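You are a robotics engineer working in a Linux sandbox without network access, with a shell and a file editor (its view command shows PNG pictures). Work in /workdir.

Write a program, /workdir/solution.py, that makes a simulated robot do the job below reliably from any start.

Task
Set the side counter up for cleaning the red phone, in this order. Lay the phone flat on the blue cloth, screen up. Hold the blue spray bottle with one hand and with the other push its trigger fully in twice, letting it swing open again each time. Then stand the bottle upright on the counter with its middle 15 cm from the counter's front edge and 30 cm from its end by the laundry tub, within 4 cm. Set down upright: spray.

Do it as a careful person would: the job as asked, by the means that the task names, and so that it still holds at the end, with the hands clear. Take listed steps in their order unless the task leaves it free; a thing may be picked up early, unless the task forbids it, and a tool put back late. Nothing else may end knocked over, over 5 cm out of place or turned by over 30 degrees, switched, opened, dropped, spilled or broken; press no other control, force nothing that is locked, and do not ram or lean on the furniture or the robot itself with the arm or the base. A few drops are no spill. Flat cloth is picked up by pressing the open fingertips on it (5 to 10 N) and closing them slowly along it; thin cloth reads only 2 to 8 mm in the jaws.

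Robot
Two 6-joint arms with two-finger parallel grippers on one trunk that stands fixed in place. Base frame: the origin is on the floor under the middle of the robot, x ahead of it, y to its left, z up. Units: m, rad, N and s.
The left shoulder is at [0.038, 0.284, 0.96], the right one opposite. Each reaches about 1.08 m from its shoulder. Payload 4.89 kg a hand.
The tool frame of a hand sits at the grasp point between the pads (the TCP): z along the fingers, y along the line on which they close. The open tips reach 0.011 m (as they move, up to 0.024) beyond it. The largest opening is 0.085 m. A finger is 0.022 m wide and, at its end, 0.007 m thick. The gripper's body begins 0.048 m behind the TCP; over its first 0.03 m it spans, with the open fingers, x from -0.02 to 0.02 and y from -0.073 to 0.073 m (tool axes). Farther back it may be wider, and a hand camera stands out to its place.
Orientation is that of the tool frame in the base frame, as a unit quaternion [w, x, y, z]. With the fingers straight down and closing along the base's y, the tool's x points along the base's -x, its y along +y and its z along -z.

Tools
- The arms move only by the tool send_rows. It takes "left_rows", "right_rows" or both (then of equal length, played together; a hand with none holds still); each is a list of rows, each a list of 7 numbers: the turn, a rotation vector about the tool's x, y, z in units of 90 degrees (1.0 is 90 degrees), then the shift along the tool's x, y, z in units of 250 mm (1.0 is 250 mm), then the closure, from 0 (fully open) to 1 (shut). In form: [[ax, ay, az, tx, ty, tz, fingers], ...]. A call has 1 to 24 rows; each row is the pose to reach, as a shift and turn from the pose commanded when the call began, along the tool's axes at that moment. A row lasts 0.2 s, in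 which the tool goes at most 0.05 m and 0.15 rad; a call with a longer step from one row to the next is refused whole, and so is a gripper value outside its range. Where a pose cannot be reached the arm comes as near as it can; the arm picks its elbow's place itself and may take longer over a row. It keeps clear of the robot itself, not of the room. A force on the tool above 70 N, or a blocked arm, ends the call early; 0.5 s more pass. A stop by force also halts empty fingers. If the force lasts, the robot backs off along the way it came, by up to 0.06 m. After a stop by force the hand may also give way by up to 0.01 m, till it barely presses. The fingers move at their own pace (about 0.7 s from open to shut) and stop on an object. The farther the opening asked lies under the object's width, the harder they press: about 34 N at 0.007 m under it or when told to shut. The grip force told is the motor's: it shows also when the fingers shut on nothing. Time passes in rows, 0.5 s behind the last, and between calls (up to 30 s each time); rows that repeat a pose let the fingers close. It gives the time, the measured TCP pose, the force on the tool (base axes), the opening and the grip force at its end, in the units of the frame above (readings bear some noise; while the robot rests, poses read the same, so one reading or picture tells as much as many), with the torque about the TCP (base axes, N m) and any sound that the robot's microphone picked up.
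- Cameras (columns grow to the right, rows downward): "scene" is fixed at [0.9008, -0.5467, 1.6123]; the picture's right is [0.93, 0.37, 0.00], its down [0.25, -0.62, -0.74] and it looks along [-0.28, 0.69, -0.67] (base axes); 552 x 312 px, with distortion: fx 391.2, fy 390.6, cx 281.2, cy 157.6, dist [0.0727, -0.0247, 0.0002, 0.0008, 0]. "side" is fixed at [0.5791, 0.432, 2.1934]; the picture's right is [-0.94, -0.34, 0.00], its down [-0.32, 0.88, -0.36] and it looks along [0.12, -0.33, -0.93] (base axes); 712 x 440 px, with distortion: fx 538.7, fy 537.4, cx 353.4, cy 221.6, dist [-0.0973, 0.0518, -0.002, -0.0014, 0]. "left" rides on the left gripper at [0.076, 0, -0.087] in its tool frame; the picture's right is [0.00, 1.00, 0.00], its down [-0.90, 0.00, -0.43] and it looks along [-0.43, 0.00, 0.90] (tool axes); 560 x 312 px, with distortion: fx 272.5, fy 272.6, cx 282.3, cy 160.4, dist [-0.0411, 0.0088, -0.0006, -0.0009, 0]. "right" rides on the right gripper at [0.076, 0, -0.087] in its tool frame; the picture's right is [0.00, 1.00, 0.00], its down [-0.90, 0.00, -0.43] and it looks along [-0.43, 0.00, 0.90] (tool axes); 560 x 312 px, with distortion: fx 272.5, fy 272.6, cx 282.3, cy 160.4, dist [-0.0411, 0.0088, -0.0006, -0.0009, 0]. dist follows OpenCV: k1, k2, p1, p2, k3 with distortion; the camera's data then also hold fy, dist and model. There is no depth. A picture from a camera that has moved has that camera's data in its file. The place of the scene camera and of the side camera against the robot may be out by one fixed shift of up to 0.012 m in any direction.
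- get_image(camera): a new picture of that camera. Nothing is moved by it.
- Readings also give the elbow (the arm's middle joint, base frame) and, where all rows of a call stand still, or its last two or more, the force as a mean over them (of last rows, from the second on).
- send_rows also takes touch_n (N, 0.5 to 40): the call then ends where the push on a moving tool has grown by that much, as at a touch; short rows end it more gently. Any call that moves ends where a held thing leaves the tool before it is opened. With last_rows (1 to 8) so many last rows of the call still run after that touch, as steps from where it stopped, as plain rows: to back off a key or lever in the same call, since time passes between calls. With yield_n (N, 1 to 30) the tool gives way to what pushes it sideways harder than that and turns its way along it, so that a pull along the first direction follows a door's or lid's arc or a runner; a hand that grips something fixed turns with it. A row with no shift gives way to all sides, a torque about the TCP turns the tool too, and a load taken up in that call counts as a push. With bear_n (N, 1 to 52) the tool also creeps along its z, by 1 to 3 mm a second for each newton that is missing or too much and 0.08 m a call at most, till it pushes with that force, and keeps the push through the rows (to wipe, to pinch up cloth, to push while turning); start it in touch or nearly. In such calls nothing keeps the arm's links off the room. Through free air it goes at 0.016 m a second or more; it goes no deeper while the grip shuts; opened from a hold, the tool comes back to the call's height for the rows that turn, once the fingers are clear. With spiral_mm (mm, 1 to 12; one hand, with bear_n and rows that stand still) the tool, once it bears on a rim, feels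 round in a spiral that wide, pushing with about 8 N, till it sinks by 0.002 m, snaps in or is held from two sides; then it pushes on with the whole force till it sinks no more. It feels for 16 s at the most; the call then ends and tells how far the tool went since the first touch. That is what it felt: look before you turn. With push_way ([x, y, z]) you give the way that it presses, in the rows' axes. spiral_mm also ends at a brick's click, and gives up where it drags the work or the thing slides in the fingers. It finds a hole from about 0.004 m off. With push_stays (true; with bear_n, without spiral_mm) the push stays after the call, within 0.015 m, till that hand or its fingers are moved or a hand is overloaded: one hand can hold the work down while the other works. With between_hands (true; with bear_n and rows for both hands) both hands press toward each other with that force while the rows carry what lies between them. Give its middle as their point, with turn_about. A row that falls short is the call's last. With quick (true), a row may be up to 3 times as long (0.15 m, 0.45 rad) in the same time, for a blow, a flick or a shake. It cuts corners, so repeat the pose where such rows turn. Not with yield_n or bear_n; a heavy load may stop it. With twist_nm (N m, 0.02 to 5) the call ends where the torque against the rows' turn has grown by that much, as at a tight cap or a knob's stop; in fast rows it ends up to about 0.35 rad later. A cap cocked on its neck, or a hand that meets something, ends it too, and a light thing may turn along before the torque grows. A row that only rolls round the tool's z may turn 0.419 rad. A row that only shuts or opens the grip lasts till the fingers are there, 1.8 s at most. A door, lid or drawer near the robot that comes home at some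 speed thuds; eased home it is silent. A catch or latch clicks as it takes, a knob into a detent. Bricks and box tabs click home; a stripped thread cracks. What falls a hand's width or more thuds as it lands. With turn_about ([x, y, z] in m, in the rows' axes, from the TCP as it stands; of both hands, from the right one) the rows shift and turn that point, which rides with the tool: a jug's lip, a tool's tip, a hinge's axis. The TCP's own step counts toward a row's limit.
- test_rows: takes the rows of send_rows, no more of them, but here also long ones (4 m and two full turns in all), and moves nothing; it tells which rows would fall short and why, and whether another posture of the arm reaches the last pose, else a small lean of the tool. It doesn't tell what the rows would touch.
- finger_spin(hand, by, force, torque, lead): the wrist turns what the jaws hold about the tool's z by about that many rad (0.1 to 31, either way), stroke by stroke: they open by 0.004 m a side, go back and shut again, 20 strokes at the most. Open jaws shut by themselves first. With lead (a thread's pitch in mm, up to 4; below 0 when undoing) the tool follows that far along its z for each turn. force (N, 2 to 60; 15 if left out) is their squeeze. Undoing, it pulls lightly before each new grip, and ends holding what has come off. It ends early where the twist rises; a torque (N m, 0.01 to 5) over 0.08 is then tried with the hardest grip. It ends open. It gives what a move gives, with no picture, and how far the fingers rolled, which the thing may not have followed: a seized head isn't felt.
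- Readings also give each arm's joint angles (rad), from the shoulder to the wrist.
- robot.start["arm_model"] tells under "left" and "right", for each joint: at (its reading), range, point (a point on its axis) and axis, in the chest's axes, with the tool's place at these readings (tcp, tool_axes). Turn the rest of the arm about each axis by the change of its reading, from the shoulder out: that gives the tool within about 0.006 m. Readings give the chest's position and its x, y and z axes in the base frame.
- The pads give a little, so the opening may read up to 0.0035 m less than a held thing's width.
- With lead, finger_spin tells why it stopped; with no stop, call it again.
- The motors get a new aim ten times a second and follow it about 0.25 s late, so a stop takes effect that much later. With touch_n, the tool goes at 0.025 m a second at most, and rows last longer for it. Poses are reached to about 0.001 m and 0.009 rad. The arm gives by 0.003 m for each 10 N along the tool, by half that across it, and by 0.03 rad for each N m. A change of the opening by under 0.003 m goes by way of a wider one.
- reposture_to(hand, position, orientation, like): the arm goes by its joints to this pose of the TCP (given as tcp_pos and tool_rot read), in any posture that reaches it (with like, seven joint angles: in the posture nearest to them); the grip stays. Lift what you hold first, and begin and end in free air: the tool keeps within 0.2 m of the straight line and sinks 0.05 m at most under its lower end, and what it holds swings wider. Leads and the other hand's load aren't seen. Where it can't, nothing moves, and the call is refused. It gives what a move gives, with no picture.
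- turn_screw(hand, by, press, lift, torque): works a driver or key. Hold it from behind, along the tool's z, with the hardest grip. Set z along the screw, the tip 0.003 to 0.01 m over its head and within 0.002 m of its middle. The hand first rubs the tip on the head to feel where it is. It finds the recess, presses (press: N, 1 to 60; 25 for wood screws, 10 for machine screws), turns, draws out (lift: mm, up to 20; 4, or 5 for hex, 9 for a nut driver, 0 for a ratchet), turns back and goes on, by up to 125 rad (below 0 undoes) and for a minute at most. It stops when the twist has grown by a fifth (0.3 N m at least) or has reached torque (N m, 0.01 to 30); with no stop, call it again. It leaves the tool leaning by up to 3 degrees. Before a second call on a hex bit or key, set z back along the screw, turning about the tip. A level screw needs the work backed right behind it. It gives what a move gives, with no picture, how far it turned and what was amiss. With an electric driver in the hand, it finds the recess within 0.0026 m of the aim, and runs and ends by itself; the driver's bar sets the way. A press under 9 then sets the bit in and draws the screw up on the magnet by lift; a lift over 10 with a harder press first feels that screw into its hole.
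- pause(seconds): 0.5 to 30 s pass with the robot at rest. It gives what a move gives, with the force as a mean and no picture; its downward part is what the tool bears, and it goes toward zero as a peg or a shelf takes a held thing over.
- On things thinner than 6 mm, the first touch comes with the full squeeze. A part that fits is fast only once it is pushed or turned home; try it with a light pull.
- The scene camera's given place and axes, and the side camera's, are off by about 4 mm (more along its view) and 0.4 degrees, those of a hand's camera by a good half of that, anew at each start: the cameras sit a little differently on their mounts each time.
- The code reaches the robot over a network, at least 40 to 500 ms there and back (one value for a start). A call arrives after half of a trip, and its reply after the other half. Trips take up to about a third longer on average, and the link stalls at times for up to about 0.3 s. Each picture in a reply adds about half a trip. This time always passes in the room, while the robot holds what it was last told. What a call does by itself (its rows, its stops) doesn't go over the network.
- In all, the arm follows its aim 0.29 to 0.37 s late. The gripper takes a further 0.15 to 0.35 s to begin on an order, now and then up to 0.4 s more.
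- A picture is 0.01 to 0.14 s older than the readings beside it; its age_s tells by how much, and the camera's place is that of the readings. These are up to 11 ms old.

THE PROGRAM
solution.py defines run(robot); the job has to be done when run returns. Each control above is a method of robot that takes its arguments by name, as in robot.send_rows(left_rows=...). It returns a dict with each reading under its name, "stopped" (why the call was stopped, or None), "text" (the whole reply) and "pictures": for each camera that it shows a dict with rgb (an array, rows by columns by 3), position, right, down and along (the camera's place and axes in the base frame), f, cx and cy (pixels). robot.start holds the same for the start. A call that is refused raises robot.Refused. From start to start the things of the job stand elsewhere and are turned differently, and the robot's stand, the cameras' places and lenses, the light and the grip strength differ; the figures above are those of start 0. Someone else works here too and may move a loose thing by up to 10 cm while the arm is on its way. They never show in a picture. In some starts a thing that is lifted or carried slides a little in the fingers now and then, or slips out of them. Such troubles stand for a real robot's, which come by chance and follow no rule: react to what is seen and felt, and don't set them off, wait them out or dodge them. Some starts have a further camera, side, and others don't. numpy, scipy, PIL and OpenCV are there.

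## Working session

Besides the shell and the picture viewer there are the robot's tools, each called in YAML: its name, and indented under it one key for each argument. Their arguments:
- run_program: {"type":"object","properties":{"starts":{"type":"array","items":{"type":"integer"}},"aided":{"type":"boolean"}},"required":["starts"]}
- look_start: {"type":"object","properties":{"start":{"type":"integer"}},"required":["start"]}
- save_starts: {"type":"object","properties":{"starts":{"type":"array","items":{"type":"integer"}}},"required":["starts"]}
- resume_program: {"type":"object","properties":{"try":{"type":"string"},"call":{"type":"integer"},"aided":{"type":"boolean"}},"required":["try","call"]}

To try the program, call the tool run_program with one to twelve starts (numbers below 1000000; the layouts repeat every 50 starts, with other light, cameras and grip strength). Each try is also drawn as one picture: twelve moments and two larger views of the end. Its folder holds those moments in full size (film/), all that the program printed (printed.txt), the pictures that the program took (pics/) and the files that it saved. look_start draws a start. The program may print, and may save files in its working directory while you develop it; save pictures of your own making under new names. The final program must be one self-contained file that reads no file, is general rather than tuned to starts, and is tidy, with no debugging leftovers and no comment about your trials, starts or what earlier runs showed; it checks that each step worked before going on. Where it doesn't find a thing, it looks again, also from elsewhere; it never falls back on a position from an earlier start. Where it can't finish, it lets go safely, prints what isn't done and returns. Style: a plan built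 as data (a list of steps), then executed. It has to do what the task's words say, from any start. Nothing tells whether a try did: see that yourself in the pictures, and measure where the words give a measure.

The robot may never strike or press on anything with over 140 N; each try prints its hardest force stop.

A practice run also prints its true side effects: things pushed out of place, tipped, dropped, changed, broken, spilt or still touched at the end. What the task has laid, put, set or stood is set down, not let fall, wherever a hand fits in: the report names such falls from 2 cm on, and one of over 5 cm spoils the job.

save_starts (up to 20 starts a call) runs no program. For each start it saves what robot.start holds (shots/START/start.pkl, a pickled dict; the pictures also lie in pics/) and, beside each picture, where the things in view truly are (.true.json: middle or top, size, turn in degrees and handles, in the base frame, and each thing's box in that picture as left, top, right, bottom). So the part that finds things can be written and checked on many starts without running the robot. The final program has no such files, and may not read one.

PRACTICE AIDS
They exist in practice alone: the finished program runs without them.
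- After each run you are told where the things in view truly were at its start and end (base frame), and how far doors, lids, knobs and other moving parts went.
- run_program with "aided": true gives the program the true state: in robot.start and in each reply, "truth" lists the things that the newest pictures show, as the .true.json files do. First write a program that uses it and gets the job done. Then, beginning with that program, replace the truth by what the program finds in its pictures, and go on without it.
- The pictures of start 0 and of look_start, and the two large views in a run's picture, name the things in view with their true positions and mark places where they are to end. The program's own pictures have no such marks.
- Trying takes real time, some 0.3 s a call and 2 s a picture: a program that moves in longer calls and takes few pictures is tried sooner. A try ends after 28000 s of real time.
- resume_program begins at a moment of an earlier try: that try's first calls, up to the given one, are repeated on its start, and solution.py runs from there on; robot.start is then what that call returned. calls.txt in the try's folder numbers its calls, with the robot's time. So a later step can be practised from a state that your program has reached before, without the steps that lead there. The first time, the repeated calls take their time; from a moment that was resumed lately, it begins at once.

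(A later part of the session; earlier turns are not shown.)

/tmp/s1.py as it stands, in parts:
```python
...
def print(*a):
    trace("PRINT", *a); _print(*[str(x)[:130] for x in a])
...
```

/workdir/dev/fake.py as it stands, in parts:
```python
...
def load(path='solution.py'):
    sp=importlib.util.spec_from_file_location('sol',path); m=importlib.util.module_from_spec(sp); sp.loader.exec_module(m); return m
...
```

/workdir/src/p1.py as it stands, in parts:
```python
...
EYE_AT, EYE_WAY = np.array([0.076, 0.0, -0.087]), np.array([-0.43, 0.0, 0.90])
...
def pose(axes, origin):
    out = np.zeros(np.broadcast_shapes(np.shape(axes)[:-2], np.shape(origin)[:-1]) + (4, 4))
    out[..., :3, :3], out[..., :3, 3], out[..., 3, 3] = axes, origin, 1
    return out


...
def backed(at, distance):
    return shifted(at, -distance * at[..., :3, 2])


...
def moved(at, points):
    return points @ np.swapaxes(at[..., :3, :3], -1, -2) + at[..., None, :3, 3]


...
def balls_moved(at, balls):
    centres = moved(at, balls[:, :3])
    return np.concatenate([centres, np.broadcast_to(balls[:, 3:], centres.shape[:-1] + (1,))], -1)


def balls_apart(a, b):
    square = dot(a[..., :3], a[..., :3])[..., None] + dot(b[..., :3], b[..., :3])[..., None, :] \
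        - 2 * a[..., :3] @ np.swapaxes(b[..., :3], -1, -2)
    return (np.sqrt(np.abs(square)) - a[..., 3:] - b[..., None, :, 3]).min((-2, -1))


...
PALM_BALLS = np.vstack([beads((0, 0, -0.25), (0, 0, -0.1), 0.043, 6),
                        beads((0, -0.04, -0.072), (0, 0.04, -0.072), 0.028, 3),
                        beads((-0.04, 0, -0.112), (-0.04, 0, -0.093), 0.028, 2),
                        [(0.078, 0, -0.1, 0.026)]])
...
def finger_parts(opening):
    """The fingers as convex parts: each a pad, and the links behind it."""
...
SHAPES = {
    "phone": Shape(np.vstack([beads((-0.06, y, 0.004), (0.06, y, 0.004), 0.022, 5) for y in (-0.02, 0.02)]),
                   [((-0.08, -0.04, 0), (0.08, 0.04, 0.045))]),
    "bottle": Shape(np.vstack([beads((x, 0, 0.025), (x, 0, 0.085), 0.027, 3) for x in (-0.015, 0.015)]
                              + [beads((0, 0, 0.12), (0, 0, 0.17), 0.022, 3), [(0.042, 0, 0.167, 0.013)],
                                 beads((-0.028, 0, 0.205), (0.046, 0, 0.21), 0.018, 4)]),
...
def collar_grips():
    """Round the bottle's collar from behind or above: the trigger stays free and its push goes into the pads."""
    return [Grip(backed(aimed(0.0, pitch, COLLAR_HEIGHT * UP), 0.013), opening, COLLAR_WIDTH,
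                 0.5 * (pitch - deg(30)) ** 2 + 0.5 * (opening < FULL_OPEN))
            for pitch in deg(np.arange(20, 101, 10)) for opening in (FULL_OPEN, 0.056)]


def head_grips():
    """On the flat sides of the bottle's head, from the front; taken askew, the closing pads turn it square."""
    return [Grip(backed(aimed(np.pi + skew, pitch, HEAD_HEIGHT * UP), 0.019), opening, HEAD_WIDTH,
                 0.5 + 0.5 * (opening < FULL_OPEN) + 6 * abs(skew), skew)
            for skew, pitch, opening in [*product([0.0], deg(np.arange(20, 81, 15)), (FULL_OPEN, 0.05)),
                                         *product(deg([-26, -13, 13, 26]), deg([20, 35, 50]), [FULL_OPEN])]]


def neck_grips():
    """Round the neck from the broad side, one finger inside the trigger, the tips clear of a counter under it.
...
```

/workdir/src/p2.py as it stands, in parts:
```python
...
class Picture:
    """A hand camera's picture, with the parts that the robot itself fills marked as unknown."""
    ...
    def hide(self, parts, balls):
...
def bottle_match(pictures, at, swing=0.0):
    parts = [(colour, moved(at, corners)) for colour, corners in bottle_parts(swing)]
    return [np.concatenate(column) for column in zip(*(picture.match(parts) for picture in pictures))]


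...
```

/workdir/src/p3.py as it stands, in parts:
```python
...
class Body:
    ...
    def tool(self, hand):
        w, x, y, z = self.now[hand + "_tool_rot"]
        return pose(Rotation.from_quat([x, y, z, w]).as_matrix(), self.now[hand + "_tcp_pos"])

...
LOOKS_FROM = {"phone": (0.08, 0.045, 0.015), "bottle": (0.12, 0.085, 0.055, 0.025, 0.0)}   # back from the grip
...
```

View /workdir/runs/025_start37/film.png

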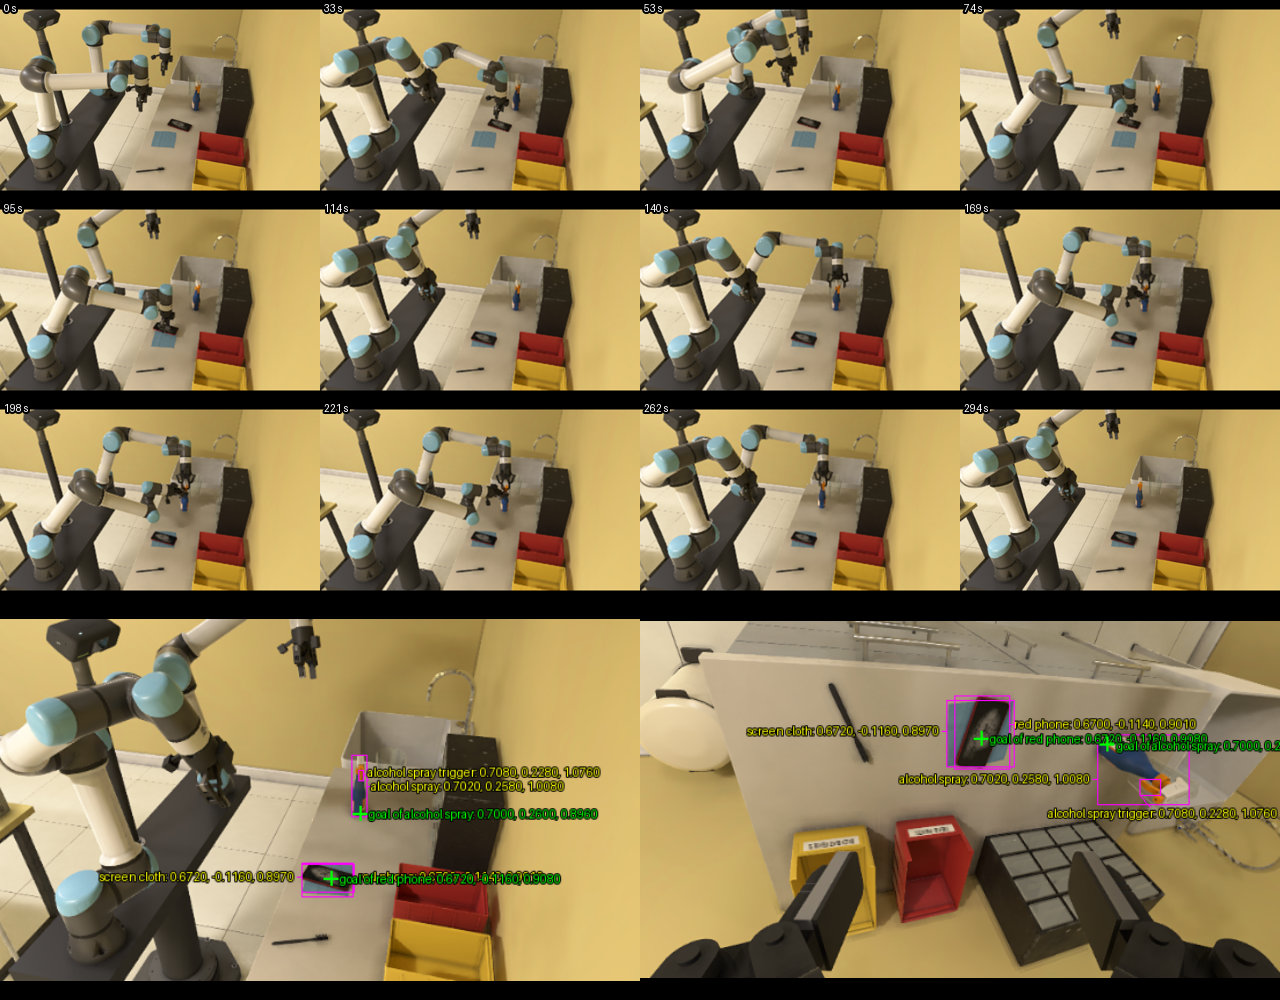

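View /workdir/runs/025_start31/film.png

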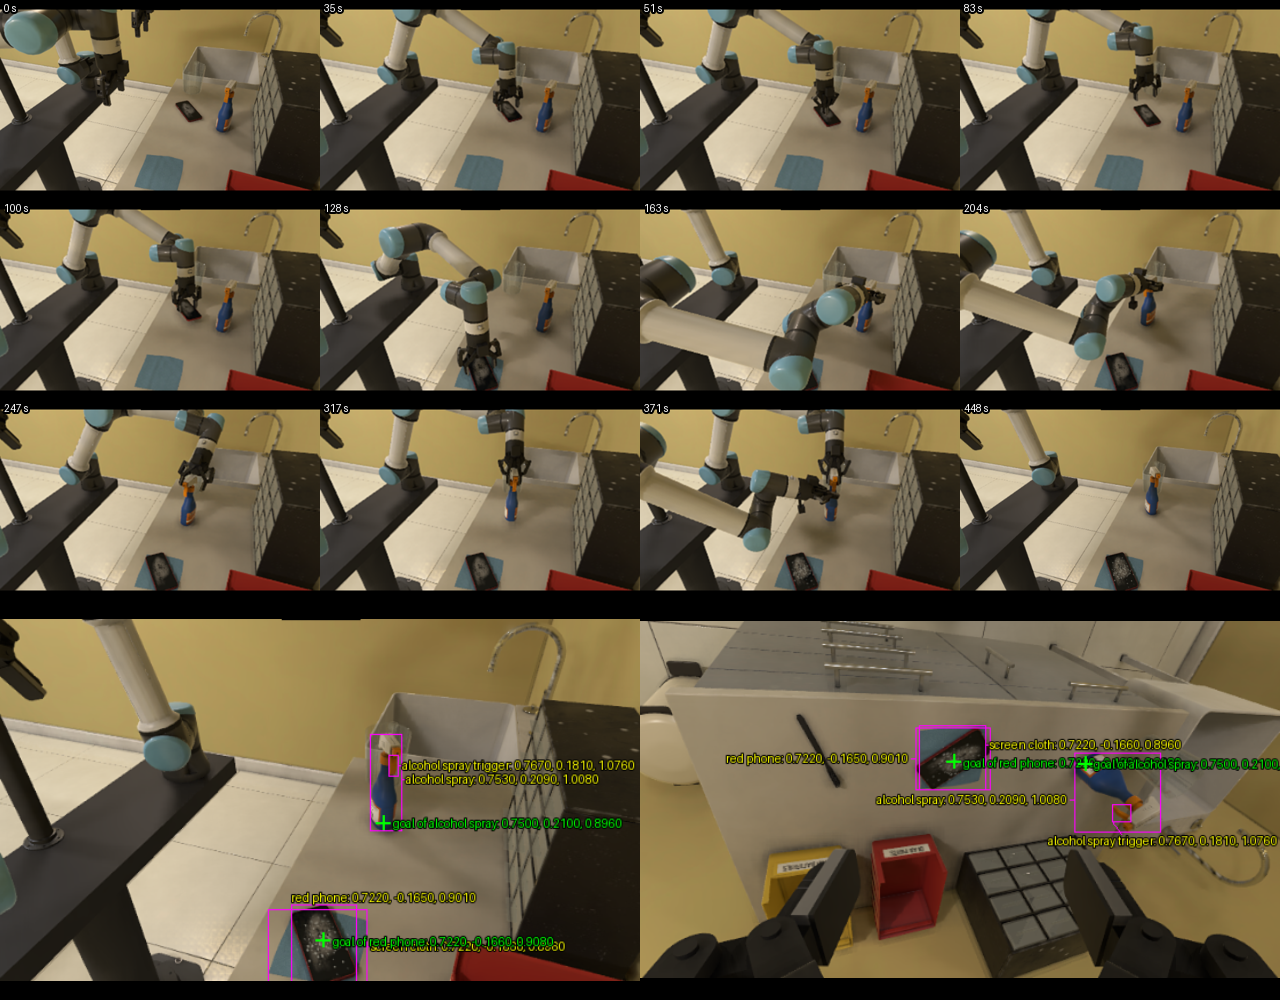

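run_program:
  starts: [40,41,42,43,44,45,46,47,48,49]

```text
start 40: the program ran to its end; ended at 453 s after 218 calls; force stops 0; side effects: none; picture: runs/026_start40/film.png
truly, at the start (base frame, m): red phone middle [0.692, 0.26, 0.9], turned 74.0 degrees; screen cloth middle [0.722, -0.116, 0.897]; alcohol spray middle [0.849, 0.16, 1.008], turned -12.0 degrees; alcohol spray trigger middle [0.819, 0.166, 1.076], turned to -0.0 degrees (shut 0.0, open 20.0); side counter top [0.78, 0.18, 0.896], turned 0.0 degrees; measuring jug middle [0.828, 0.47, 0.968], turned 90.0 degrees
truly, at the end (base frame, m): red phone middle [0.72, -0.116, 0.901], turned 81.0 degrees; screen cloth middle [0.722, -0.116, 0.897]; alcohol spray middle [0.75, 0.261, 1.008], turned -101.0 degrees; alcohol spray trigger middle [0.757, 0.291, 1.076], turned to -0.0 degrees (shut 0.0, open 20.0); side counter top [0.78, 0.18, 0.896], turned 0.0 degrees
truly, parts that move: alcohol spray trigger turns from 0 (shut) to 20 (open) degrees: -0 at the start, -0 to 20 on the way, -0 at the end; supply cupboard drawer slides from 0 (shut) to 475 (open) mm: 0 at the start, 0 to 0 on the way, 0 at the end; third second parts cabinet drawer slides from 0 (shut) to 125 (open) mm: 0 at the start, 0 to 0 on the way, 0 at the end; third left parts cabinet drawer slides from 0 (shut) to 125 (open) mm: 0 at the start, 0 to 0 on the way, 0 at the end; bottom second parts cabinet drawer slides from 0 (shut) to 125 (open) mm: 0 at the start, 0 to 0 on the way, 0 at the end; second second parts cabinet drawer slides from 0 (shut) to 125 (open) mm: 0 at the start, 0 to 0 on the way, 0 at the end; bottom left parts cabinet drawer slides from 0 (shut) to 125 (open) mm: 0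 at the start, 0 to 0 on the way, 0 at the end; second left parts cabinet drawer slides from 0 (shut) to 125 (open) mm: 0 at the start, 0 to 0 on the way, 0 at the end
lay the phone on the cloth: the phone is not where it was
The job is done.

start 41: the program ran to its end; ended at 408 s after 233 calls; force stops 0; side effects: none; picture: runs/026_start41/film.png
truly, at the start (base frame, m): red phone middle [0.797, 0.321, 0.9], turned 101.0 degrees; screen cloth middle [0.722, -0.116, 0.897]; alcohol spray middle [0.984, 0.062, 1.008], turned 90.0 degrees; alcohol spray trigger middle [0.984, 0.031, 1.076], turned to -0.0 degrees (shut 0.0, open 20.0); side counter top [0.78, 0.18, 0.896], turned 0.0 degrees; antistatic brush middle [0.7, -0.37, 0.903], turned 20.0 degrees
truly, at the end (base frame, m): red phone middle [0.722, -0.113, 0.901], turned 97.0 degrees; screen cloth middle [0.722, -0.116, 0.897]; alcohol spray middle [0.75, 0.263, 1.008], turned 130.0 degrees; alcohol spray trigger middle [0.77, 0.239, 1.076], turned to -0.0 degrees (shut 0.0, open 20.0); side counter top [0.78, 0.18, 0.896], turned 0.0 degrees
truly, parts that move: alcohol spray trigger turns from 0 (shut) to 20 (open) degrees: -0 at the start, -0 to 20 on the way, -0 at the end; supply cupboard drawer slides from 0 (shut) to 475 (open) mm: 0 at the start, 0 to 0 on the way, 0 at the end; third left parts cabinet drawer slides from 0 (shut) to 125 (open) mm: 0 at the start, 0 to 0 on the way, 0 at the end; bottom left parts cabinet drawer slides from 0 (shut) to 125 (open) mm: 0 at the start, 0 to 0 on the way, 0 at the end; second left parts cabinet drawer slides from 0 (shut) to 125 (open) mm: 0 at the start, 0 to 0 on the way, 0 at the end; third second parts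 cabinet drawer slides from 0 (shut) to 125 (open) mm: 0 at the start, 0 to 0 on the way, 0 at the end; bottom second parts cabinet drawer slides from 0 (shut) to 125 (open) mm: 0 at the start, 0 to 0 on the way, 0 at the end; second second parts cabinet drawer slides from 0 (shut) to 125 (open) mm: 0 at the start, 0 to 0 on the way, 0 at the end
hold the bottle: stopped in row 5 (left hand): the force on the tool changed by as much as was asked; the commanded pose now lies on the row's line, as far along as the tool got
The job is done.

start 42: the program ran to its end; ended at 605 s after 335 calls; force stops 0; side effects: none; picture: runs/026_start42/film.png
truly, at the start (base frame, m): red phone middle [0.784, 0.017, 0.9], turned 120.0 degrees; screen cloth middle [0.722, -0.166, 0.897]; alcohol spray middle [0.828, 0.209, 1.008], turned 35.0 degrees; alcohol spray trigger middle [0.803, 0.192, 1.076], turned to -0.0 degrees (shut 0.0, open 20.0); side counter top [0.78, 0.13, 0.896], turned 0.0 degrees; measuring jug middle [0.72, 0.42, 0.968], turned 90.0 degrees
truly, at the end (base frame, m): red phone middle [0.719, -0.165, 0.901], turned 126.0 degrees; screen cloth middle [0.722, -0.166, 0.896]; alcohol spray middle [0.752, 0.207, 1.008], turned 119.0 degrees; alcohol spray trigger middle [0.767, 0.18, 1.076], turned to -0.0 degrees (shut 0.0, open 20.0); side counter top [0.78, 0.13, 0.896], turned 0.0 degrees
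truly, parts that move: alcohol spray trigger turns from 0 (shut) to 20 (open) degrees: -0 at the start, -0 to 20 on the way, -0 at the end; supply cupboard drawer slides from 0 (shut) to 475 (open) mm: 0 at the start, 0 to 0 on the way, 0 at the end; third right parts cabinet drawer slides from 0 (shut) to 125 (open) mm: 0 at the start, 0 to 0 on the way, 0 at the end; third third parts cabinet drawer slides from 0 (shut) to 125 (open) mm: 0 at the start, 0 to 0 on the way, 0 at the end; bottom right parts cabinet drawer slides from 0 (shut) to 125 (open) mm: 0 at the start, 0 to 0 on the way, 0 at the end; bottom third parts cabinet drawer slides from 0 (shut) to 125 (open) mm: 0 at the start, 0 to 0 on the way, 0 at the end; second right parts cabinet drawer slides from 0 (shut) to 125 (open) mm: 0 at the start, 0 to 0 on the way, 0 at the end; second third parts cabinet drawer slides from 0 (shut) to 125 (open) mm: 0 at the start, 0 to 0 on the way, 0 at the end
hold the bottle: the bottle is not where it was
hold the bottle: the bottle is not where it was
hold the bottle: the bottle is not where it was
hold the bottle: the bottle is not where it was
hold the bottle: the bottle is not where it was
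hold the bottle: the bottle is not where it was
hold the bottle: the bottle is not where it was
hold the bottle: the bottle is not where it was
hold the bottle: the bottle is not where it was
The job is done.

start 43: the program ran to its end; ended at 280 s after 154 calls; force stops 0; side effects: none; picture: runs/026_start43/film.png
truly, at the start (base frame, m): red phone middle [0.66, 0.143, 0.9], turned -132.0 degrees; screen cloth middle [0.722, -0.116, 0.897]; alcohol spray middle [0.823, 0.175, 1.008], turned 149.0 degrees; alcohol spray trigger middle [0.849, 0.159, 1.076], turned to -0.0 degrees (shut 0.0, open 20.0); side counter top [0.78, 0.18, 0.896], turned 0.0 degrees; measuring jug middle [0.737, 0.47, 0.968], turned 90.0 degrees
truly, at the end (base frame, m): red phone middle [0.721, -0.115, 0.901], turned -128.0 degrees; screen cloth middle [0.722, -0.116, 0.896]; alcohol spray middle [0.755, 0.255, 1.008], turned 147.0 degrees; alcohol spray trigger middle [0.781, 0.239, 1.076], turned to -0.0 degrees (shut 0.0, open 20.0); side counter top [0.78, 0.18, 0.896], turned 0.0 degrees
truly, parts that move: alcohol spray trigger turns from 0 (shut) to 20 (open) degrees: -0 at the start, -0 to 20 on the way, -0 at the end; supply cupboard drawer slides from 0 (shut) to 475 (open) mm: 0 at the start, 0 to 0 on the way, 0 at the end; third third parts cabinet drawer slides from 0 (shut) to 125 (open) mm: 0 at the start, 0 to 0 on the way, 0 at the end; bottom third parts cabinet drawer slides from 0 (shut) to 125 (open) mm: 0 at the start, 0 to 0 on the way, 0 at the end; bottom second parts cabinet drawer slides from 0 (shut) to 125 (open) mm: 0 at the start, 0 to 0 on the way, 0 at the end; top stock unit drawer slides from 0 (shut)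 to 475 (open) mm: 0 at the start, 0 to 0 on the way, 0 at the end; bottom right parts cabinet drawer slides from 0 (shut) to 125 (open) mm: 0 at the start, 0 to 0 on the way, 0 at the end; third right parts cabinet drawer slides from 0 (shut) to 125 (open) mm: 0 at the start, 0 to 0 on the way, 0 at the end
The job is done.

start 44: the program ran to its end; ended at 365 s after 211 calls; force stops 0; side effects: none; picture: runs/026_start44/film.png
truly, at the start (base frame, m): red phone middle [0.657, 0.139, 0.9], turned 149.0 degrees; screen cloth middle [0.722, -0.166, 0.897]; alcohol spray middle [0.857, -0.016, 1.008], turned 58.0 degrees; alcohol spray trigger middle [0.84, -0.042, 1.076], turned to -0.0 degrees (shut 0.0, open 20.0); side counter top [0.78, 0.13, 0.896], turned 0.0 degrees; measuring jug middle [0.707, 0.42, 0.968], turned 90.0 degrees; antistatic brush middle [0.7, -0.42, 0.903], turned 20.0 degrees
truly, at the end (base frame, m): red phone middle [0.72, -0.166, 0.901], turned 141.0 degrees; screen cloth middle [0.722, -0.166, 0.896]; alcohol spray middle [0.751, 0.209, 1.008], turned 148.0 degrees; alcohol spray trigger middle [0.777, 0.193, 1.076], turned to -0.0 degrees (shut 0.0, open 20.0); side counter top [0.78, 0.13, 0.896], turned 0.0 degrees
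truly, parts that move: alcohol spray trigger turns from 0 (shut) to 20 (open) degrees: -0 at the start, -0 to 20 on the way, -0 at the end; supply cupboard drawer slides from 0 (shut) to 475 (open) mm: 0 at the start, 0 to 0 on the way, 0 at the end; third third parts cabinet drawer slides from 0 (shut) to 125 (open) mm: 0 at the start, 0 to 0 on the way, 0 at the end; third second parts cabinet drawer slides from 0 (shut) to 125 (open) mm: 0 at the start, 0 to 0 on the way, 0 at the end; bottom third parts cabinet drawer slides from 0 (shut) to 125 (open) mm: 0 at the start, 0 to 0 on the way, 0 at the end; second third parts cabinet drawer slides from 0 (shut) to 125 (open) mm: 0 at the start, 0 to 0 on the way, 0 at the end; bottom second parts cabinet drawer slides from 0 (shut) to 125 (open) mm: 0 at the start, 0 to 0 on the way, 0 at the end; second second parts cabinet drawer slides from 0 (shut) to 125 (open) mm: 0 at the start, 0 to 0 on the way, 0 at the end
lay the phone on the cloth: the phone is not where it was
The job is done.

start 45: the program ran to its end; ended at 449 s after 225 calls; force stops 0; side effects: none; picture: runs/026_start45/film.png
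truly, at the start (base frame, m): red phone middle [0.903, 0.191, 0.9], turned -81.0 degrees; screen cloth middle [0.722, -0.166, 0.897]; alcohol spray middle [0.733, 0.009, 1.008], turned 33.0 degrees; alcohol spray trigger middle [0.707, -0.007, 1.076], turned to -0.0 degrees (shut 0.0, open 20.0); side counter top [0.78, 0.13, 0.896], turned 0.0 degrees; antistatic brush middle [0.7, -0.42, 0.903], turned 20.0 degrees
truly, at the end (base frame, m): red phone middle [0.723, -0.167, 0.901], turned -99.0 degrees; screen cloth middle [0.722, -0.166, 0.897]; alcohol spray middle [0.755, 0.207, 1.008], turned 147.0 degrees; alcohol spray trigger middle [0.781, 0.191, 1.076], turned to -0.0 degrees (shut 0.0, open 20.0); side counter top [0.78, 0.13, 0.896], turned 0.0 degrees
truly, parts that move: alcohol spray trigger turns from 0 (shut) to 20 (open) degrees: -0 at the start, -0 to 20 on the way, -0 at the end; top right parts cabinet drawer slides from 0 (shut) to 125 (open) mm: 0 at the start, 0 to 0 on the way, 0 at the end; top third parts cabinet drawer slides from 0 (shut) to 125 (open) mm: 0 at the start, 0 to 0 on the way, 0 at the end; second right parts cabinet drawer slides from 0 (shut) to 125 (open) mm: 0 at the start, 0 to 0 on the way, 0 at the end; second third parts cabinet drawer slides from 0 (shut) to 125 (open) mm: 0 at the start, 0 to 0 on the way, 0 at the end; third right parts cabinet drawer slides from 0 (shut) to 125 (open) mm: 0 at the start, 0 to 0 on the way, 0 at the end; top second parts cabinet drawer slides from 0 (shut) to 125 (open) mm: 0 at the start, 0 to 0 on the way, 0 at the end; third third parts cabinet drawer slides from 0 (shut) to 125 (open) mm: 0 at the start, 0 to 0 on the way, 0 at the end
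The job is done.

start 46: the program ran to its end; ended at 433 s after 217 calls; force stops 0; side effects: none; picture: runs/026_start46/film.png
truly, at the start (base frame, m): red phone middle [0.883, -0.085, 0.9], turned 16.0 degrees; screen cloth middle [0.722, -0.216, 0.897]; alcohol spray middle [0.861, 0.114, 1.008], turned 165.0 degrees; alcohol spray trigger middle [0.891, 0.106, 1.076], turned to -0.0 degrees (shut 0.0, open 20.0); side counter top [0.78, 0.08, 0.896], turned 0.0 degrees; measuring jug middle [0.813, 0.37, 0.968], turned 90.0 degrees; supply cupboard drawer middle [0.826, 0.202, 0.78], slid to 0.0 (shut 0.0, open 0.475)
truly, at the end (base frame, m): red phone middle [0.722, -0.218, 0.901], turned 22.0 degrees; screen cloth middle [0.722, -0.216, 0.896]; alcohol spray middle [0.754, 0.154, 1.008], turned 133.0 degrees; alcohol spray trigger middle [0.775, 0.131, 1.076], turned to -0.0 degrees (shut 0.0, open 20.0); side counter top [0.78, 0.08, 0.896], turned 0.0 degrees
truly, parts that move: alcohol spray trigger turns from 0 (shut) to 20 (open) degrees: -0 at the start, -0 to 20 on the way, -0 at the end; supply cupboard drawer slides from 0 (shut) to 475 (open) mm: 0 at the start, 0 to 0 on the way, 0 at the end; third right parts cabinet drawer slides from 0 (shut) to 125 (open) mm: 0 at the start, 0 to 0 on the way, 0 at the end; bottom right parts cabinet drawer slides from 0 (shut) to 125 (open) mm: 0 at the start, 0 to 0 on the way, 0 at the end; second right parts cabinet drawer slides from 0 (shut) to 125 (open) mm: 0 at the start, 0 to 0 on the way, 0 at the end; third third parts cabinet drawer slides from 0 (shut) to 125 (open) mm: 0 at the start, 0 to 0 on the way, 0 at the end; bottom third parts cabinet drawer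 slides from 0 (shut) to 125 (open) mm: 0 at the start, 0 to 0 on the way, 0 at the end; second third parts cabinet drawer slides from 0 (shut) to 125 (open) mm: 0 at the start, 0 to 0 on the way, 0 at the end
lay the phone on the cloth: lifting the phone stopped in row 14 (right hand): the held thing left the tool; the commanded pose is now the measured one
The job is done.

start 47: the program ran to its end; ended at 361 s after 201 calls; force stops 0; side effects: none; picture: runs/026_start47/film.png
truly, at the start (base frame, m): red phone middle [0.863, 0.159, 0.9], turned 18.0 degrees; screen cloth middle [0.722, -0.116, 0.897]; alcohol spray middle [0.988, 0.062, 1.008], turned 90.0 degrees; alcohol spray trigger middle [0.988, 0.031, 1.076], turned to -0.0 degrees (shut 0.0, open 20.0); side counter top [0.78, 0.18, 0.896], turned 0.0 degrees
truly, at the end (base frame, m): red phone middle [0.718, -0.119, 0.901], turned 21.0 degrees; screen cloth middle [0.722, -0.116, 0.896]; alcohol spray middle [0.753, 0.251, 1.008], turned 132.0 degrees; alcohol spray trigger middle [0.773, 0.229, 1.076], turned to -0.0 degrees (shut 0.0, open 20.0); side counter top [0.78, 0.18, 0.896], turned 0.0 degrees
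truly, parts that move: alcohol spray trigger turns from 0 (shut) to 20 (open) degrees: -0 at the start, -0 to 20 on the way, -0 at the end; third third parts cabinet drawer slides from 0 (shut) to 125 (open) mm: 0 at the start, 0 to 0 on the way, 0 at the end; third second parts cabinet drawer slides from 0 (shut) to 125 (open) mm: 0 at the start, 0 to 0 on the way, 0 at the end; supply cupboard drawer slides from 0 (shut) to 475 (open) mm: 0 at the start, 0 to 0 on the way, 0 at the end; second third parts cabinet drawer slides from 0 (shut) to 125 (open) mm: 0 at the start, 0 to 0 on the way, 0 at the end; bottom third parts cabinet drawer slides from 0 (shut) to 125 (open) mm: 0 at the start, 0 to 0 on the way, 0 at the end; second second parts cabinet drawer slides from 0 (shut) to 125 (open) mm: 0 at the start, 0 to 0 on the way, 0 at the end; bottom second parts cabinet drawer slides from 0 (shut) to 125 (open) mm: 0 at the start, 0 to 0 on the way, 0 at the end
The job is done.

start 48: the program ran to its end; ended at 369 s after 198 calls; force stops 0; side effects: none; picture: runs/026_start48/film.png
truly, at the start (base frame, m): red phone middle [0.75, 0.265, 0.9], turned 83.0 degrees; screen cloth middle [0.722, -0.116, 0.897]; alcohol spray middle [0.723, 0.056, 1.008], turned 130.0 degrees; alcohol spray trigger middle [0.743, 0.033, 1.076], turned to -0.0 degrees (shut 0.0, open 20.0); side counter top [0.78, 0.18, 0.896], turned 0.0 degrees; measuring jug middle [0.743, 0.47, 0.968], turned 90.0 degrees; supply cupboard drawer middle [0.826, 0.302, 0.78], slid to 0.0 (shut 0.0, open 0.475)
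truly, at the end (base frame, m): red phone middle [0.722, -0.115, 0.901], turned 81.0 degrees; screen cloth middle [0.722, -0.116, 0.897]; alcohol spray middle [0.752, 0.26, 1.008], turned 146.0 degrees; alcohol spray trigger middle [0.777, 0.242, 1.076], turned to -0.0 degrees (shut 0.0, open 20.0); side counter top [0.78, 0.18, 0.896], turned 0.0 degrees
truly, parts that move: alcohol spray trigger turns from 0 (shut) to 20 (open) degrees: -0 at the start, -0 to 20 on the way, -0 at the end; supply cupboard drawer slides from 0 (shut) to 475 (open) mm: 0 at the start, 0 to 0 on the way, 0 at the end; top third parts cabinet drawer slides from 0 (shut) to 125 (open) mm: 0 at the start, 0 to 0 on the way, 0 at the end; second third parts cabinet drawer slides from 0 (shut) to 125 (open) mm: 0 at the start, 0 to 0 on the way, 0 at the end; top second parts cabinet drawer slides from 0 (shut) to 125 (open) mm: 0 at the start, 0 to 0 on the way, 0 at the end; second second parts cabinet drawer slides from 0 (shut) to 125 (open) mm: 0 at the start, 0 to 0 on the way, 0 at the end; second right parts cabinet drawer slides from 0 (shut) to 125 (open) mm: 0 at the start, 0 to 0 on the way, 0 at the end; top right parts cabinet drawer slides from 0 (shut) to 125 (open) mm: 0 at the start, 0 to 0 on the way, 0 at the end
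The job is done.

start 49: the program ran to its end; ended at 319 s after 193 calls; force stops 0; side effects: none; picture: runs/026_start49/film.png
truly, at the start (base frame, m): red phone middle [0.809, 0.068, 0.9], turned 148.0 degrees; screen cloth middle [0.722, -0.216, 0.897]; alcohol spray middle [0.927, -0.098, 1.008], turned 97.0 degrees; alcohol spray trigger middle [0.931, -0.129, 1.076], turned to -0.0 degrees (shut 0.0, open 20.0); side counter top [0.78, 0.08, 0.896], turned 0.0 degrees; antistatic brush middle [0.7, -0.47, 0.903], turned 20.0 degrees
truly, at the end (base frame, m): red phone middle [0.725, -0.219, 0.901], turned 142.0 degrees; screen cloth middle [0.722, -0.216, 0.896]; alcohol spray middle [0.758, 0.158, 1.008], turned 147.0 degrees; alcohol spray trigger middle [0.784, 0.141, 1.076], turned to -0.0 degrees (shut 0.0, open 20.0); side counter top [0.78, 0.08, 0.896], turned 0.0 degrees
truly, parts that move: alcohol spray trigger turns from 0 (shut) to 20 (open) degrees: -0 at the start, -0 to 20 on the way, -0 at the end; supply cupboard drawer slides from 0 (shut) to 475 (open) mm: 0 at the start, 0 to 0 on the way, 0 at the end; third third parts cabinet drawer slides from 0 (shut) to 125 (open) mm: 0 at the start, 0 to 0 on the way, 0 at the end; third second parts cabinet drawer slides from 0 (shut) to 125 (open) mm: 0 at the start, 0 to 0 on the way, 0 at the end; bottom third parts cabinet drawer slides from 0 (shut) to 125 (open) mm: 0 at the start, 0 to 0 on the way, 0 at the end; second third parts cabinet drawer slides from 0 (shut) to 125 (open) mm: 0 at the start, 0 to 0 on the way, 0 at the end; bottom second parts cabinet drawer slides from 0 (shut) to 125 (open) mm: 0 at the start, 0 to 0 on the way, 0 at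 the end; second second parts cabinet drawer slides from 0 (shut) to 125 (open) mm: 0 at the start, 0 to 0 on the way, 0 at the end
The job is done.
```

```bash
cd /workdir; ls runs/026_start42/pics | head -150 | tr '\n' ' '; echo; grep -n get_image runs/026_start42/calls.txt | awk '{printf "%s ", $2}'; echo; ls runs/026_start42/pics/*.json | head -1 | xargs cat
```

```text
000_left.json 000_left.png 000_right.json 000_right.png 000_scene.json 000_scene.png 000_side.json 000_side.png 002_left.json 002_left.png 004_right.json 004_right.png 007_left.json 007_left.png 009_right.json 009_right.png 011_left.json 011_left.png 014_right.json 014_right.png 017_right.json 017_right.png 019_right.json 019_right.png 021_right.json 021_right.png 026_right.json 026_right.png 040_left.json 040_left.png 041_right.json 041_right.png 051_right.json 051_right.png 053_left.json 053_left.png 056_right.json 056_right.png 058_left.json 058_left.png 061_left.json 061_left.png 065_left.json 065_left.png 066_right.json 066_right.png 070_left.json 070_left.png 072_right.json 072_right.png 075_left.json 075_left.png 077_right.json 077_right.png 080_left.json 080_left.png 084_left.json 084_left.png 085_right.json 085_right.png 089_left.json 089_left.png 091_right.json 091_right.png 093_left.json 093_left.png 096_right.json 096_right.png 100_left.json 100_left.png 105_left.json 105_left.png 106_right.json 106_right.png 110_left.json 110_left.png 112_right.json 112_right.png 114_left.json 114_left.png 116_right.json 116_right.png 119_left.json 119_left.png 123_left.json 123_left.png 124_right.json 124_right.png 128_left.json 128_left.png 130_right.json 130_right.png 132_left.json 132_left.png 134_right.json 134_right.png 137_left.json 137_left.png 141_left.json 141_left.png 142_right.json 142_right.png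 146_left.json 146_left.png 148_right.json 148_right.png 150_left.json 150_left.png 152_right.json 152_right.png 155_left.json 155_left.png 159_left.json 159_left.png 160_right.json 160_right.png 164_left.json 164_left.png 166_right.json 166_right.png 168_left.json 168_left.png 170_right.json 170_right.png 173_left.json 173_left.png 177_left.json 177_left.png 178_right.json 178_right.png 181_left.json 181_left.png 184_right.json 184_right.png 186_left.json 186_left.png 188_right.json 188_right.png 190_left.json 190_left.png 195_left.json 195_left.png 196_right.json 196_right.png 199_left.json 199_left.png 201_right.json 201_right.png 203_left.json 203_left.png 
1.5 3.5 5.4 7.3 9.4 11.6 27.7 29.5 31.2 36.6 58.7 58.8 75.0 77.3 79.5 81.8 93.4 97.7 97.8 108.7 111.0 113.3 115.5 127.9 132.2 132.3 143.3 145.6 147.8 150.0 163.9 168.2 168.3 179.4 181.8 184.0 186.2 198.4 202.6 202.8 213.3 215.6 217.8 220.2 231.7 236.1 236.2 247.0 249.4 251.7 253.8 263.4 267.7 267.8 277.7 280.1 282.3 284.6 293.5 297.7 297.8 307.4 309.6 311.9 314.1 324.2 328.6 328.7 339.2 341.6 343.8 346.0 357.3 361.6 361.7 372.3 374.6 376.8 379.0 396.0 397.9 399.6 401.8 404.3 424.6 424.8 443.4 445.6 448.8 451.0 459.0 460.9 462.7 466.3 468.8 490.2 492.9 528.1 563.4 579.8 580.0 597.4 599.7 602.8 605.0 
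{"position": [0.4214, 0.258, 1.3062], "right": [0.0016, 1.0, 0.0011], "down": [0.9027, -0.002, 0.4304], "along": [0.4304, 0.0004, -0.9027], "f": 272.5, "cx": 282.3, "cy": 160.4, "fy": 272.6, "dist": [-0.0411, 0.0088, -0.0006, -0.0009, 0], "model": "radial", "age_s": 0.053}
```

View /workdir/runs/026_start42/film.png

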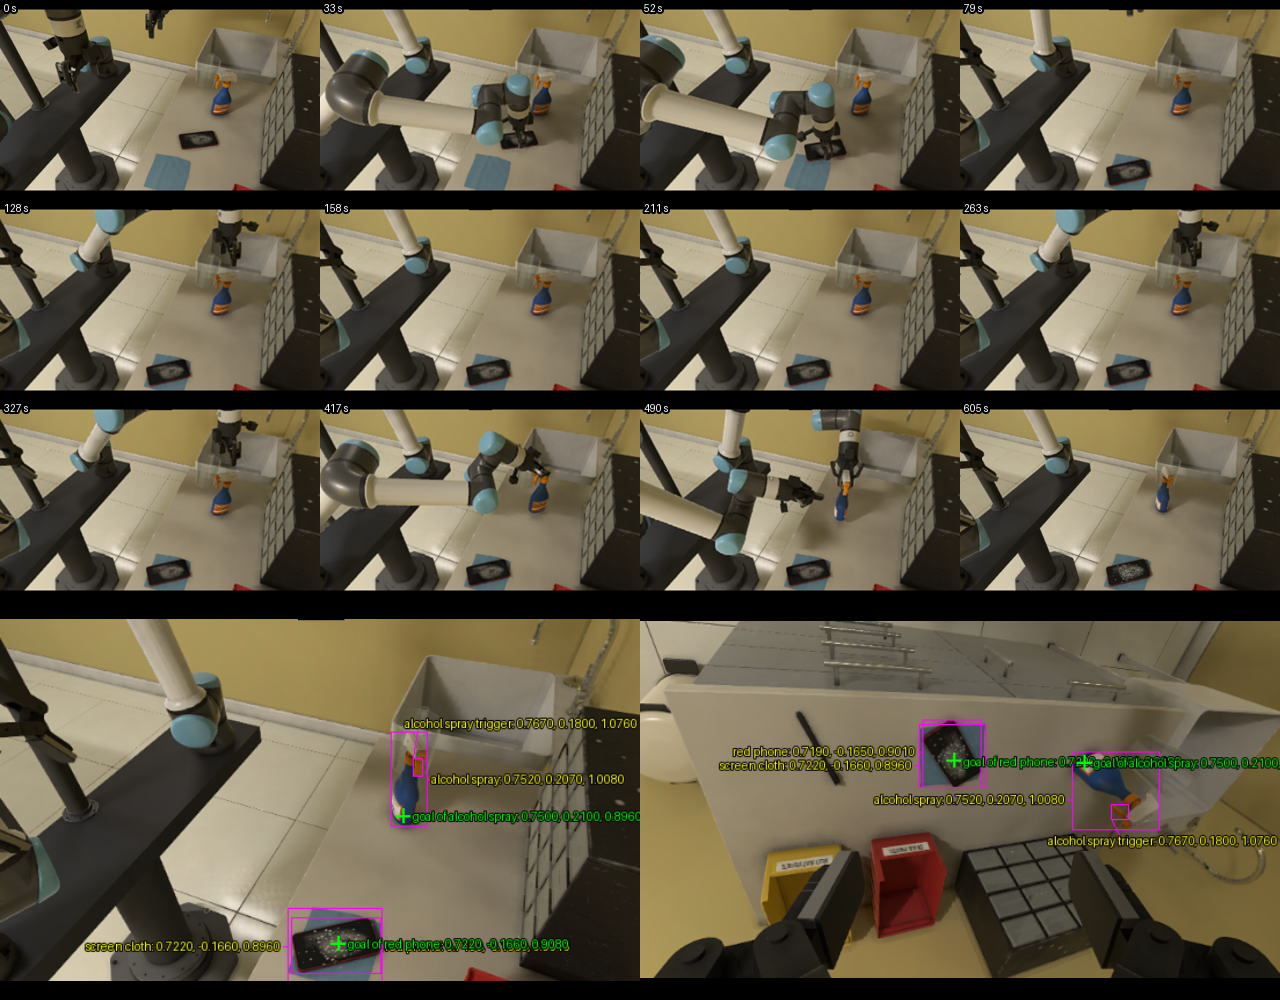

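```bash
cd /workdir; python - <<'EOF'
import cv2,numpy as np
d='runs/026_start42/pics/'
ims=[cv2.imread(d+n+'.png') for n in ('061_left','080_left','100_left','119_left','137_left','173_left')]
cv2.imwrite('/tmp/m.png',np.vstack([np.hstack(ims[i:i+2]) for i in (0,2,4)]))
EOF
```

```text
(no output)
```

View /tmp/m.png

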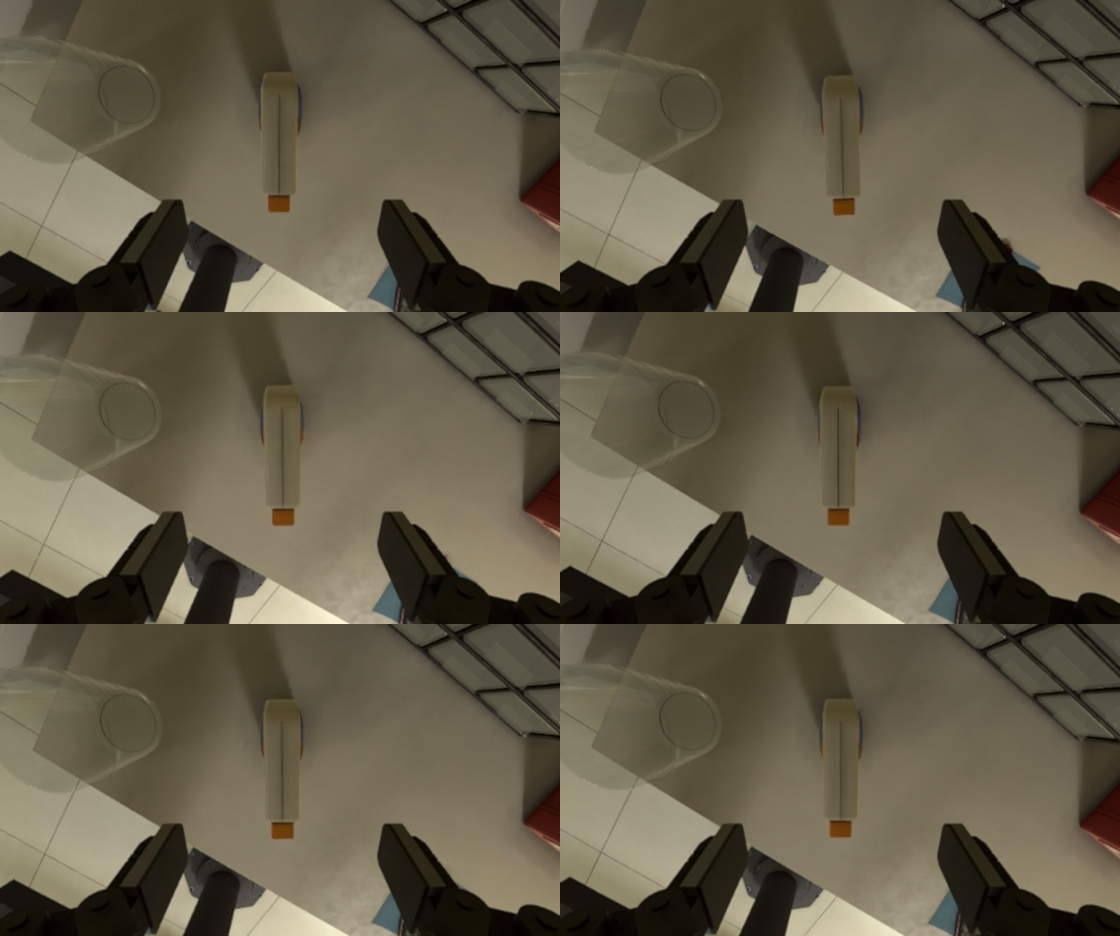

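```bash
cd /workdir; export OMP_NUM_THREADS=1 OPENBLAS_NUM_THREADS=1; cat > dev/blind.py <<'EOF'
"""how much blue and orange does the hand's camera see on its way in to each grip?"""
import json, numpy as np
G = {"trace": lambda *a: None}; exec("".join(open(f"src/p{i}.py").read() for i in (1,2,3)), G); globals().update({k:v for k,v in G.items() if not k.startswith("__")})
cam = json.load(open("runs/026_start42/pics/061_left.json"))
def counts(tool, opening, at=np.eye(4)):
    R = tool[:3,:3]
    d = dict(cam, rgb=np.full((312,560,3),128,np.uint8), position=moved(tool, EYE_AT[None])[0], right=R@[0,1,0], down=R@[-0.903,0,-0.43], along=R@[-0.43,0,0.903])
    p = Picture(d, "left", tool); p.hide([moved(tool, part) for part in finger_parts(opening)], [])
    p.stack = np.array([p.known]*5)
    c, e = bottle_match([p], at)
    return int(e[c==1].sum()), int(e[c==3].sum())
for name, grips in (("collar", collar_grips()), ("head", head_grips()), ("neck", neck_grips())):
    rows=[]
    for g in grips:
        pitch = np.degrees(np.arctan2(-g.pose[2,2], g.pose[0,2] if name=="collar" else np.hypot(*g.pose[:2,2])))
        n = [counts(backed(g.pose, b), g.opening) for b in LOOKS_FROM["bottle"]]
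        rows.append((min(x[0] for x in n), round(pitch), g.opening, round(np.degrees(g.turn)), n))
    print(name)
    for r in sorted(rows)[:8]: print("  ", r)
print(np.round(json.load(open("runs/026_start42/pics/061_left.json"))["along"],2), np.degrees(np.arccos(-np.array(cam["along"])[2])))
EOF
python dev/blind.py; for f in runs/*/trace.txt; do grep -B1 "CLOSE bottle" $f | grep "Q ('bottle'" | sed "s#^#$(dirname $f | cut -d/ -f2) #"; done | tr -d ',)' | awk '{print $8, $6, $7, $9, $1, $3}' | sort -n | head -20
```

```text
collar
   (22, 100, 0.056, 0, [(105, 379), (22, 446), (76, 575), (327, 0), (822, 0)])
   (22, 100, 0.085, 0, [(105, 379), (22, 446), (76, 575), (327, 0), (822, 0)])
   (595, 90, 0.056, 0, [(595, 267), (770, 316), (1121, 364), (1778, 0), (2885, 0)])
   (595, 90, 0.085, 0, [(595, 267), (770, 316), (1121, 364), (1778, 0), (2885, 0)])
   (1371, 80, 0.056, 0, [(1371, 187), (1842, 202), (2516, 206), (3654, 0), (5349, 0)])
   (1371, 80, 0.085, 0, [(1371, 187), (1842, 202), (2516, 206), (3654, 0), (5349, 0)])
   (2217, 70, 0.056, 0, [(2217, 125), (2948, 126), (3974, 96), (5605, 0), (7917, 0)])
   (2217, 70, 0.085, 0, [(2217, 125), (2948, 126), (3974, 96), (5605, 0), (7917, 0)])
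head
   (700, 80, 0.05, 0, [(700, 590), (873, 806), (1058, 1170), (1370, 1861), (1725, 2953)])
   (700, 80, 0.085, 0, [(700, 590), (873, 806), (1058, 1170), (1370, 1861), (1725, 2953)])
   (1673, 65, 0.05, 0, [(1673, 970), (2084, 1379), (2550, 1973), (3243, 3136), (4103, 5045)])
   (1673, 65, 0.085, 0, [(1673, 970), (2084, 1379), (2550, 1973), (3243, 3136), (4103, 5045)])
   (2206, 35, 0.05, 0, [(2206, 2258), (2602, 3167), (3049, 4492), (3736, 6611), (4552, 10176)])
   (2206, 35, 0.085, 0, [(2206, 2258), (2602, 3167), (3049, 4492), (3736, 6611), (4552, 10176)])
   (2224, 20, 0.05, 0, [(2224, 2468), (2735, 3404), (3362, 4798), (4324, 7392), (5625, 11457)])
   (2224, 20, 0.085, 0, [(2224, 2468), (2735, 3404), (3362, 4798), (4324, 7392), (5625, 11457)])
neck
   (0, -55, 0.044, 0, [(194, 735), (0, 464), (0, 0), (0, 0), (0, 0)])
   (0, -55, 0.044, 0, [(194, 739), (0, 460), (0, 0), (0, 0), (0, 0)])
   (0, -55, 0.044, 0, [(214, 611), (56, 437), (2, 5), (0, 0), (0, 0)])
   (0, -55, 0.044, 0, [(214, 733), (56, 729), (2, 32), (0, 0), (0, 0)])
   (0, -55, 0.044, 0, [(218, 613), (57, 430), (1, 2), (0, 0), (0, 0)])
   (0, -55, 0.044, 0, [(218, 731), (57, 729), (1, 22), (0, 0), (0, 0)])
   (0, -55, 0.044, 0, [(221, 695), (35, 482), (0, 0), (0, 0), (0, 0)])
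   (0, -55, 0.044, 0, [(221, 758), (35, 654), (0, 0), (0, 0), (0, 0)])
[-0.22 -0.15 -0.96] 15.76165513376369
614 0.49 0.88 1341 010_start14 #78
666 0.56 0.83 1566 010_start14 #35
741 0.6 0.82 1616 010_start14 #25
792 0.53 0.89 1501 010_start14 #68
940 0.68 0.77 1588 010_start14 #45
1111 0.5 0.88 1653 010_start14 #88
1569 0.94 0.82 1953 010_start14 #22
1666 0.77 0.85 2412 010_start14 #34
1670 0.9 0.97 4521 015_start63 #16
1703 0.94 0.84 1976 010_start14 #32
1713 0.92 0.81 1962 010_start14 #75
1726 0.77 0.78 2314 010_start14 #67
1771 0.92 0.8 1993 010_start14 #65
1822 0.79 0.83 2404 010_start14 #24
1831 0.86 0.81 2434 010_start14 #76
1901 0.93 0.85 2437 010_start14 #33
1901 0.97 0.84 2096 010_start14 #42
1915 0.84 0.77 2407 010_start14 #77
1920 0.94 0.8 2103 010_start14 #85
1920 0.94 0.84 2446 010_start14 #23
```

```bash
cd /workdir; export OMP_NUM_THREADS=1 OPENBLAS_NUM_THREADS=1; cat >> dev/blind.py <<'EOF'
print("neck, one side, by pitch/skew/roll: least blue, and at the last look")
gs = neck_grips(); k=0
for side, skew, pitch in product((1, -1), [-22, -11, 0, 11, 22], np.arange(-55, 36, 15)):
    for roll in (0,1):
        g = gs[k]; k+=1
        if side==1 and skew in (0,22,-22):
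            n = [counts(backed(g.pose, b), g.opening) for b in LOOKS_FROM["bottle"]]
            print(skew, pitch, "cam", "up" if g.pose[2,0]>0 else "down", [x[0] for x in n], min(x[1] for x in n))
EOF
python dev/blind.py | sed -n '/one side/,$p' | awk '$1==0 || NR==1'
```

```text
neck, one side, by pitch/skew/roll: least blue, and at the last look
0 -55 cam down [194, 0, 0, 0, 0] 0
0 -55 cam up [4405, 6157, 8972, 11878, 10161] 1806
0 -40 cam down [2059, 2264, 2169, 996, 0] 0
0 -40 cam up [5226, 7113, 10021, 11668, 9880] 2131
0 -25 cam down [4110, 5390, 6791, 8622, 7670] 1203
0 -25 cam up [5621, 7361, 9995, 11348, 9371] 2407
0 -10 cam down [5649, 7612, 10323, 14615, 20078] 1512
0 -10 cam up [5450, 6876, 8901, 10937, 8752] 2592
0 5 cam down [6431, 8726, 11830, 17079, 24292] 1696
0 5 cam up [4880, 5989, 7348, 9561, 8231] 2700
0 20 cam down [6437, 8677, 11673, 16610, 23648] 1828
0 20 cam up [4107, 4979, 5709, 6829, 7549] 2684
0 35 cam down [5793, 7779, 10417, 14696, 20577] 1921
0 35 cam up [3212, 3828, 4187, 4355, 4213] 2277
```

```bash
cd /workdir; export OMP_NUM_THREADS=1 OPENBLAS_NUM_THREADS=1; python - <<'EOF'
import numpy as np
G = {"trace": lambda *a: None}; exec("".join(open(f"src/p{i}.py").read() for i in (1,2,3)), G); globals().update({k:v for k,v in G.items() if not k.startswith("__")})
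gs = neck_grips(); k=0; T={}
for side, skew, pitch in product((1, -1), [-22, -11, 0, 11, 22], np.arange(-55, 36, 15)):
    for roll in (0,1):
        g = gs[k]; k+=1
        if side==1: T.setdefault((int(pitch), "up" if g.pose[2,0]>0 else "down"),[]).append(round(1000*balls_apart(balls_moved(g.pose, PALM_BALLS), SHAPES["bottle"].balls)))
for k,v in T.items(): print(k,v)
print([round(1000*balls_apart(balls_moved(g.pose, PALM_BALLS), SHAPES["bottle"].balls)) for g in collar_grips()[::2]])
print([round(1000*balls_apart(balls_moved(g.pose, PALM_BALLS), SHAPES["bottle"].balls)) for g in head_grips()])
EOF
```

```text
(-55, 'down') [-20, -26, -32, -26, -20]
(-55, 'up') [-20, -21, -21, -21, -20]
(-40, 'down') [-6, -9, -13, -9, -6]
(-40, 'up') [8, 6, 3, 6, 8]
(-25, 'down') [21, 19, 17, 19, 21]
(-25, 'up') [29, 27, 25, 27, 29]
(-10, 'down') [42, 37, 33, 37, 42]
(-10, 'up') [42, 37, 33, 37, 42]
(5, 'down') [42, 37, 33, 37, 36]
(5, 'up') [42, 37, 33, 37, 36]
(20, 'down') [38, 34, 28, 34, 32]
(20, 'up') [38, 34, 28, 34, 32]
(35, 'down') [25, 25, 24, 21, 17]
(35, 'up') [25, 25, 24, 21, 17]
[6, 0, -4, -5, -4, 0, 3, 3, 1]
[2, 2, 11, 11, 22, 22, 34, 34, 42, 42, 10, 17, 26, 5, 12, 23, 5, 12, 23, 10, 17, 26]
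```

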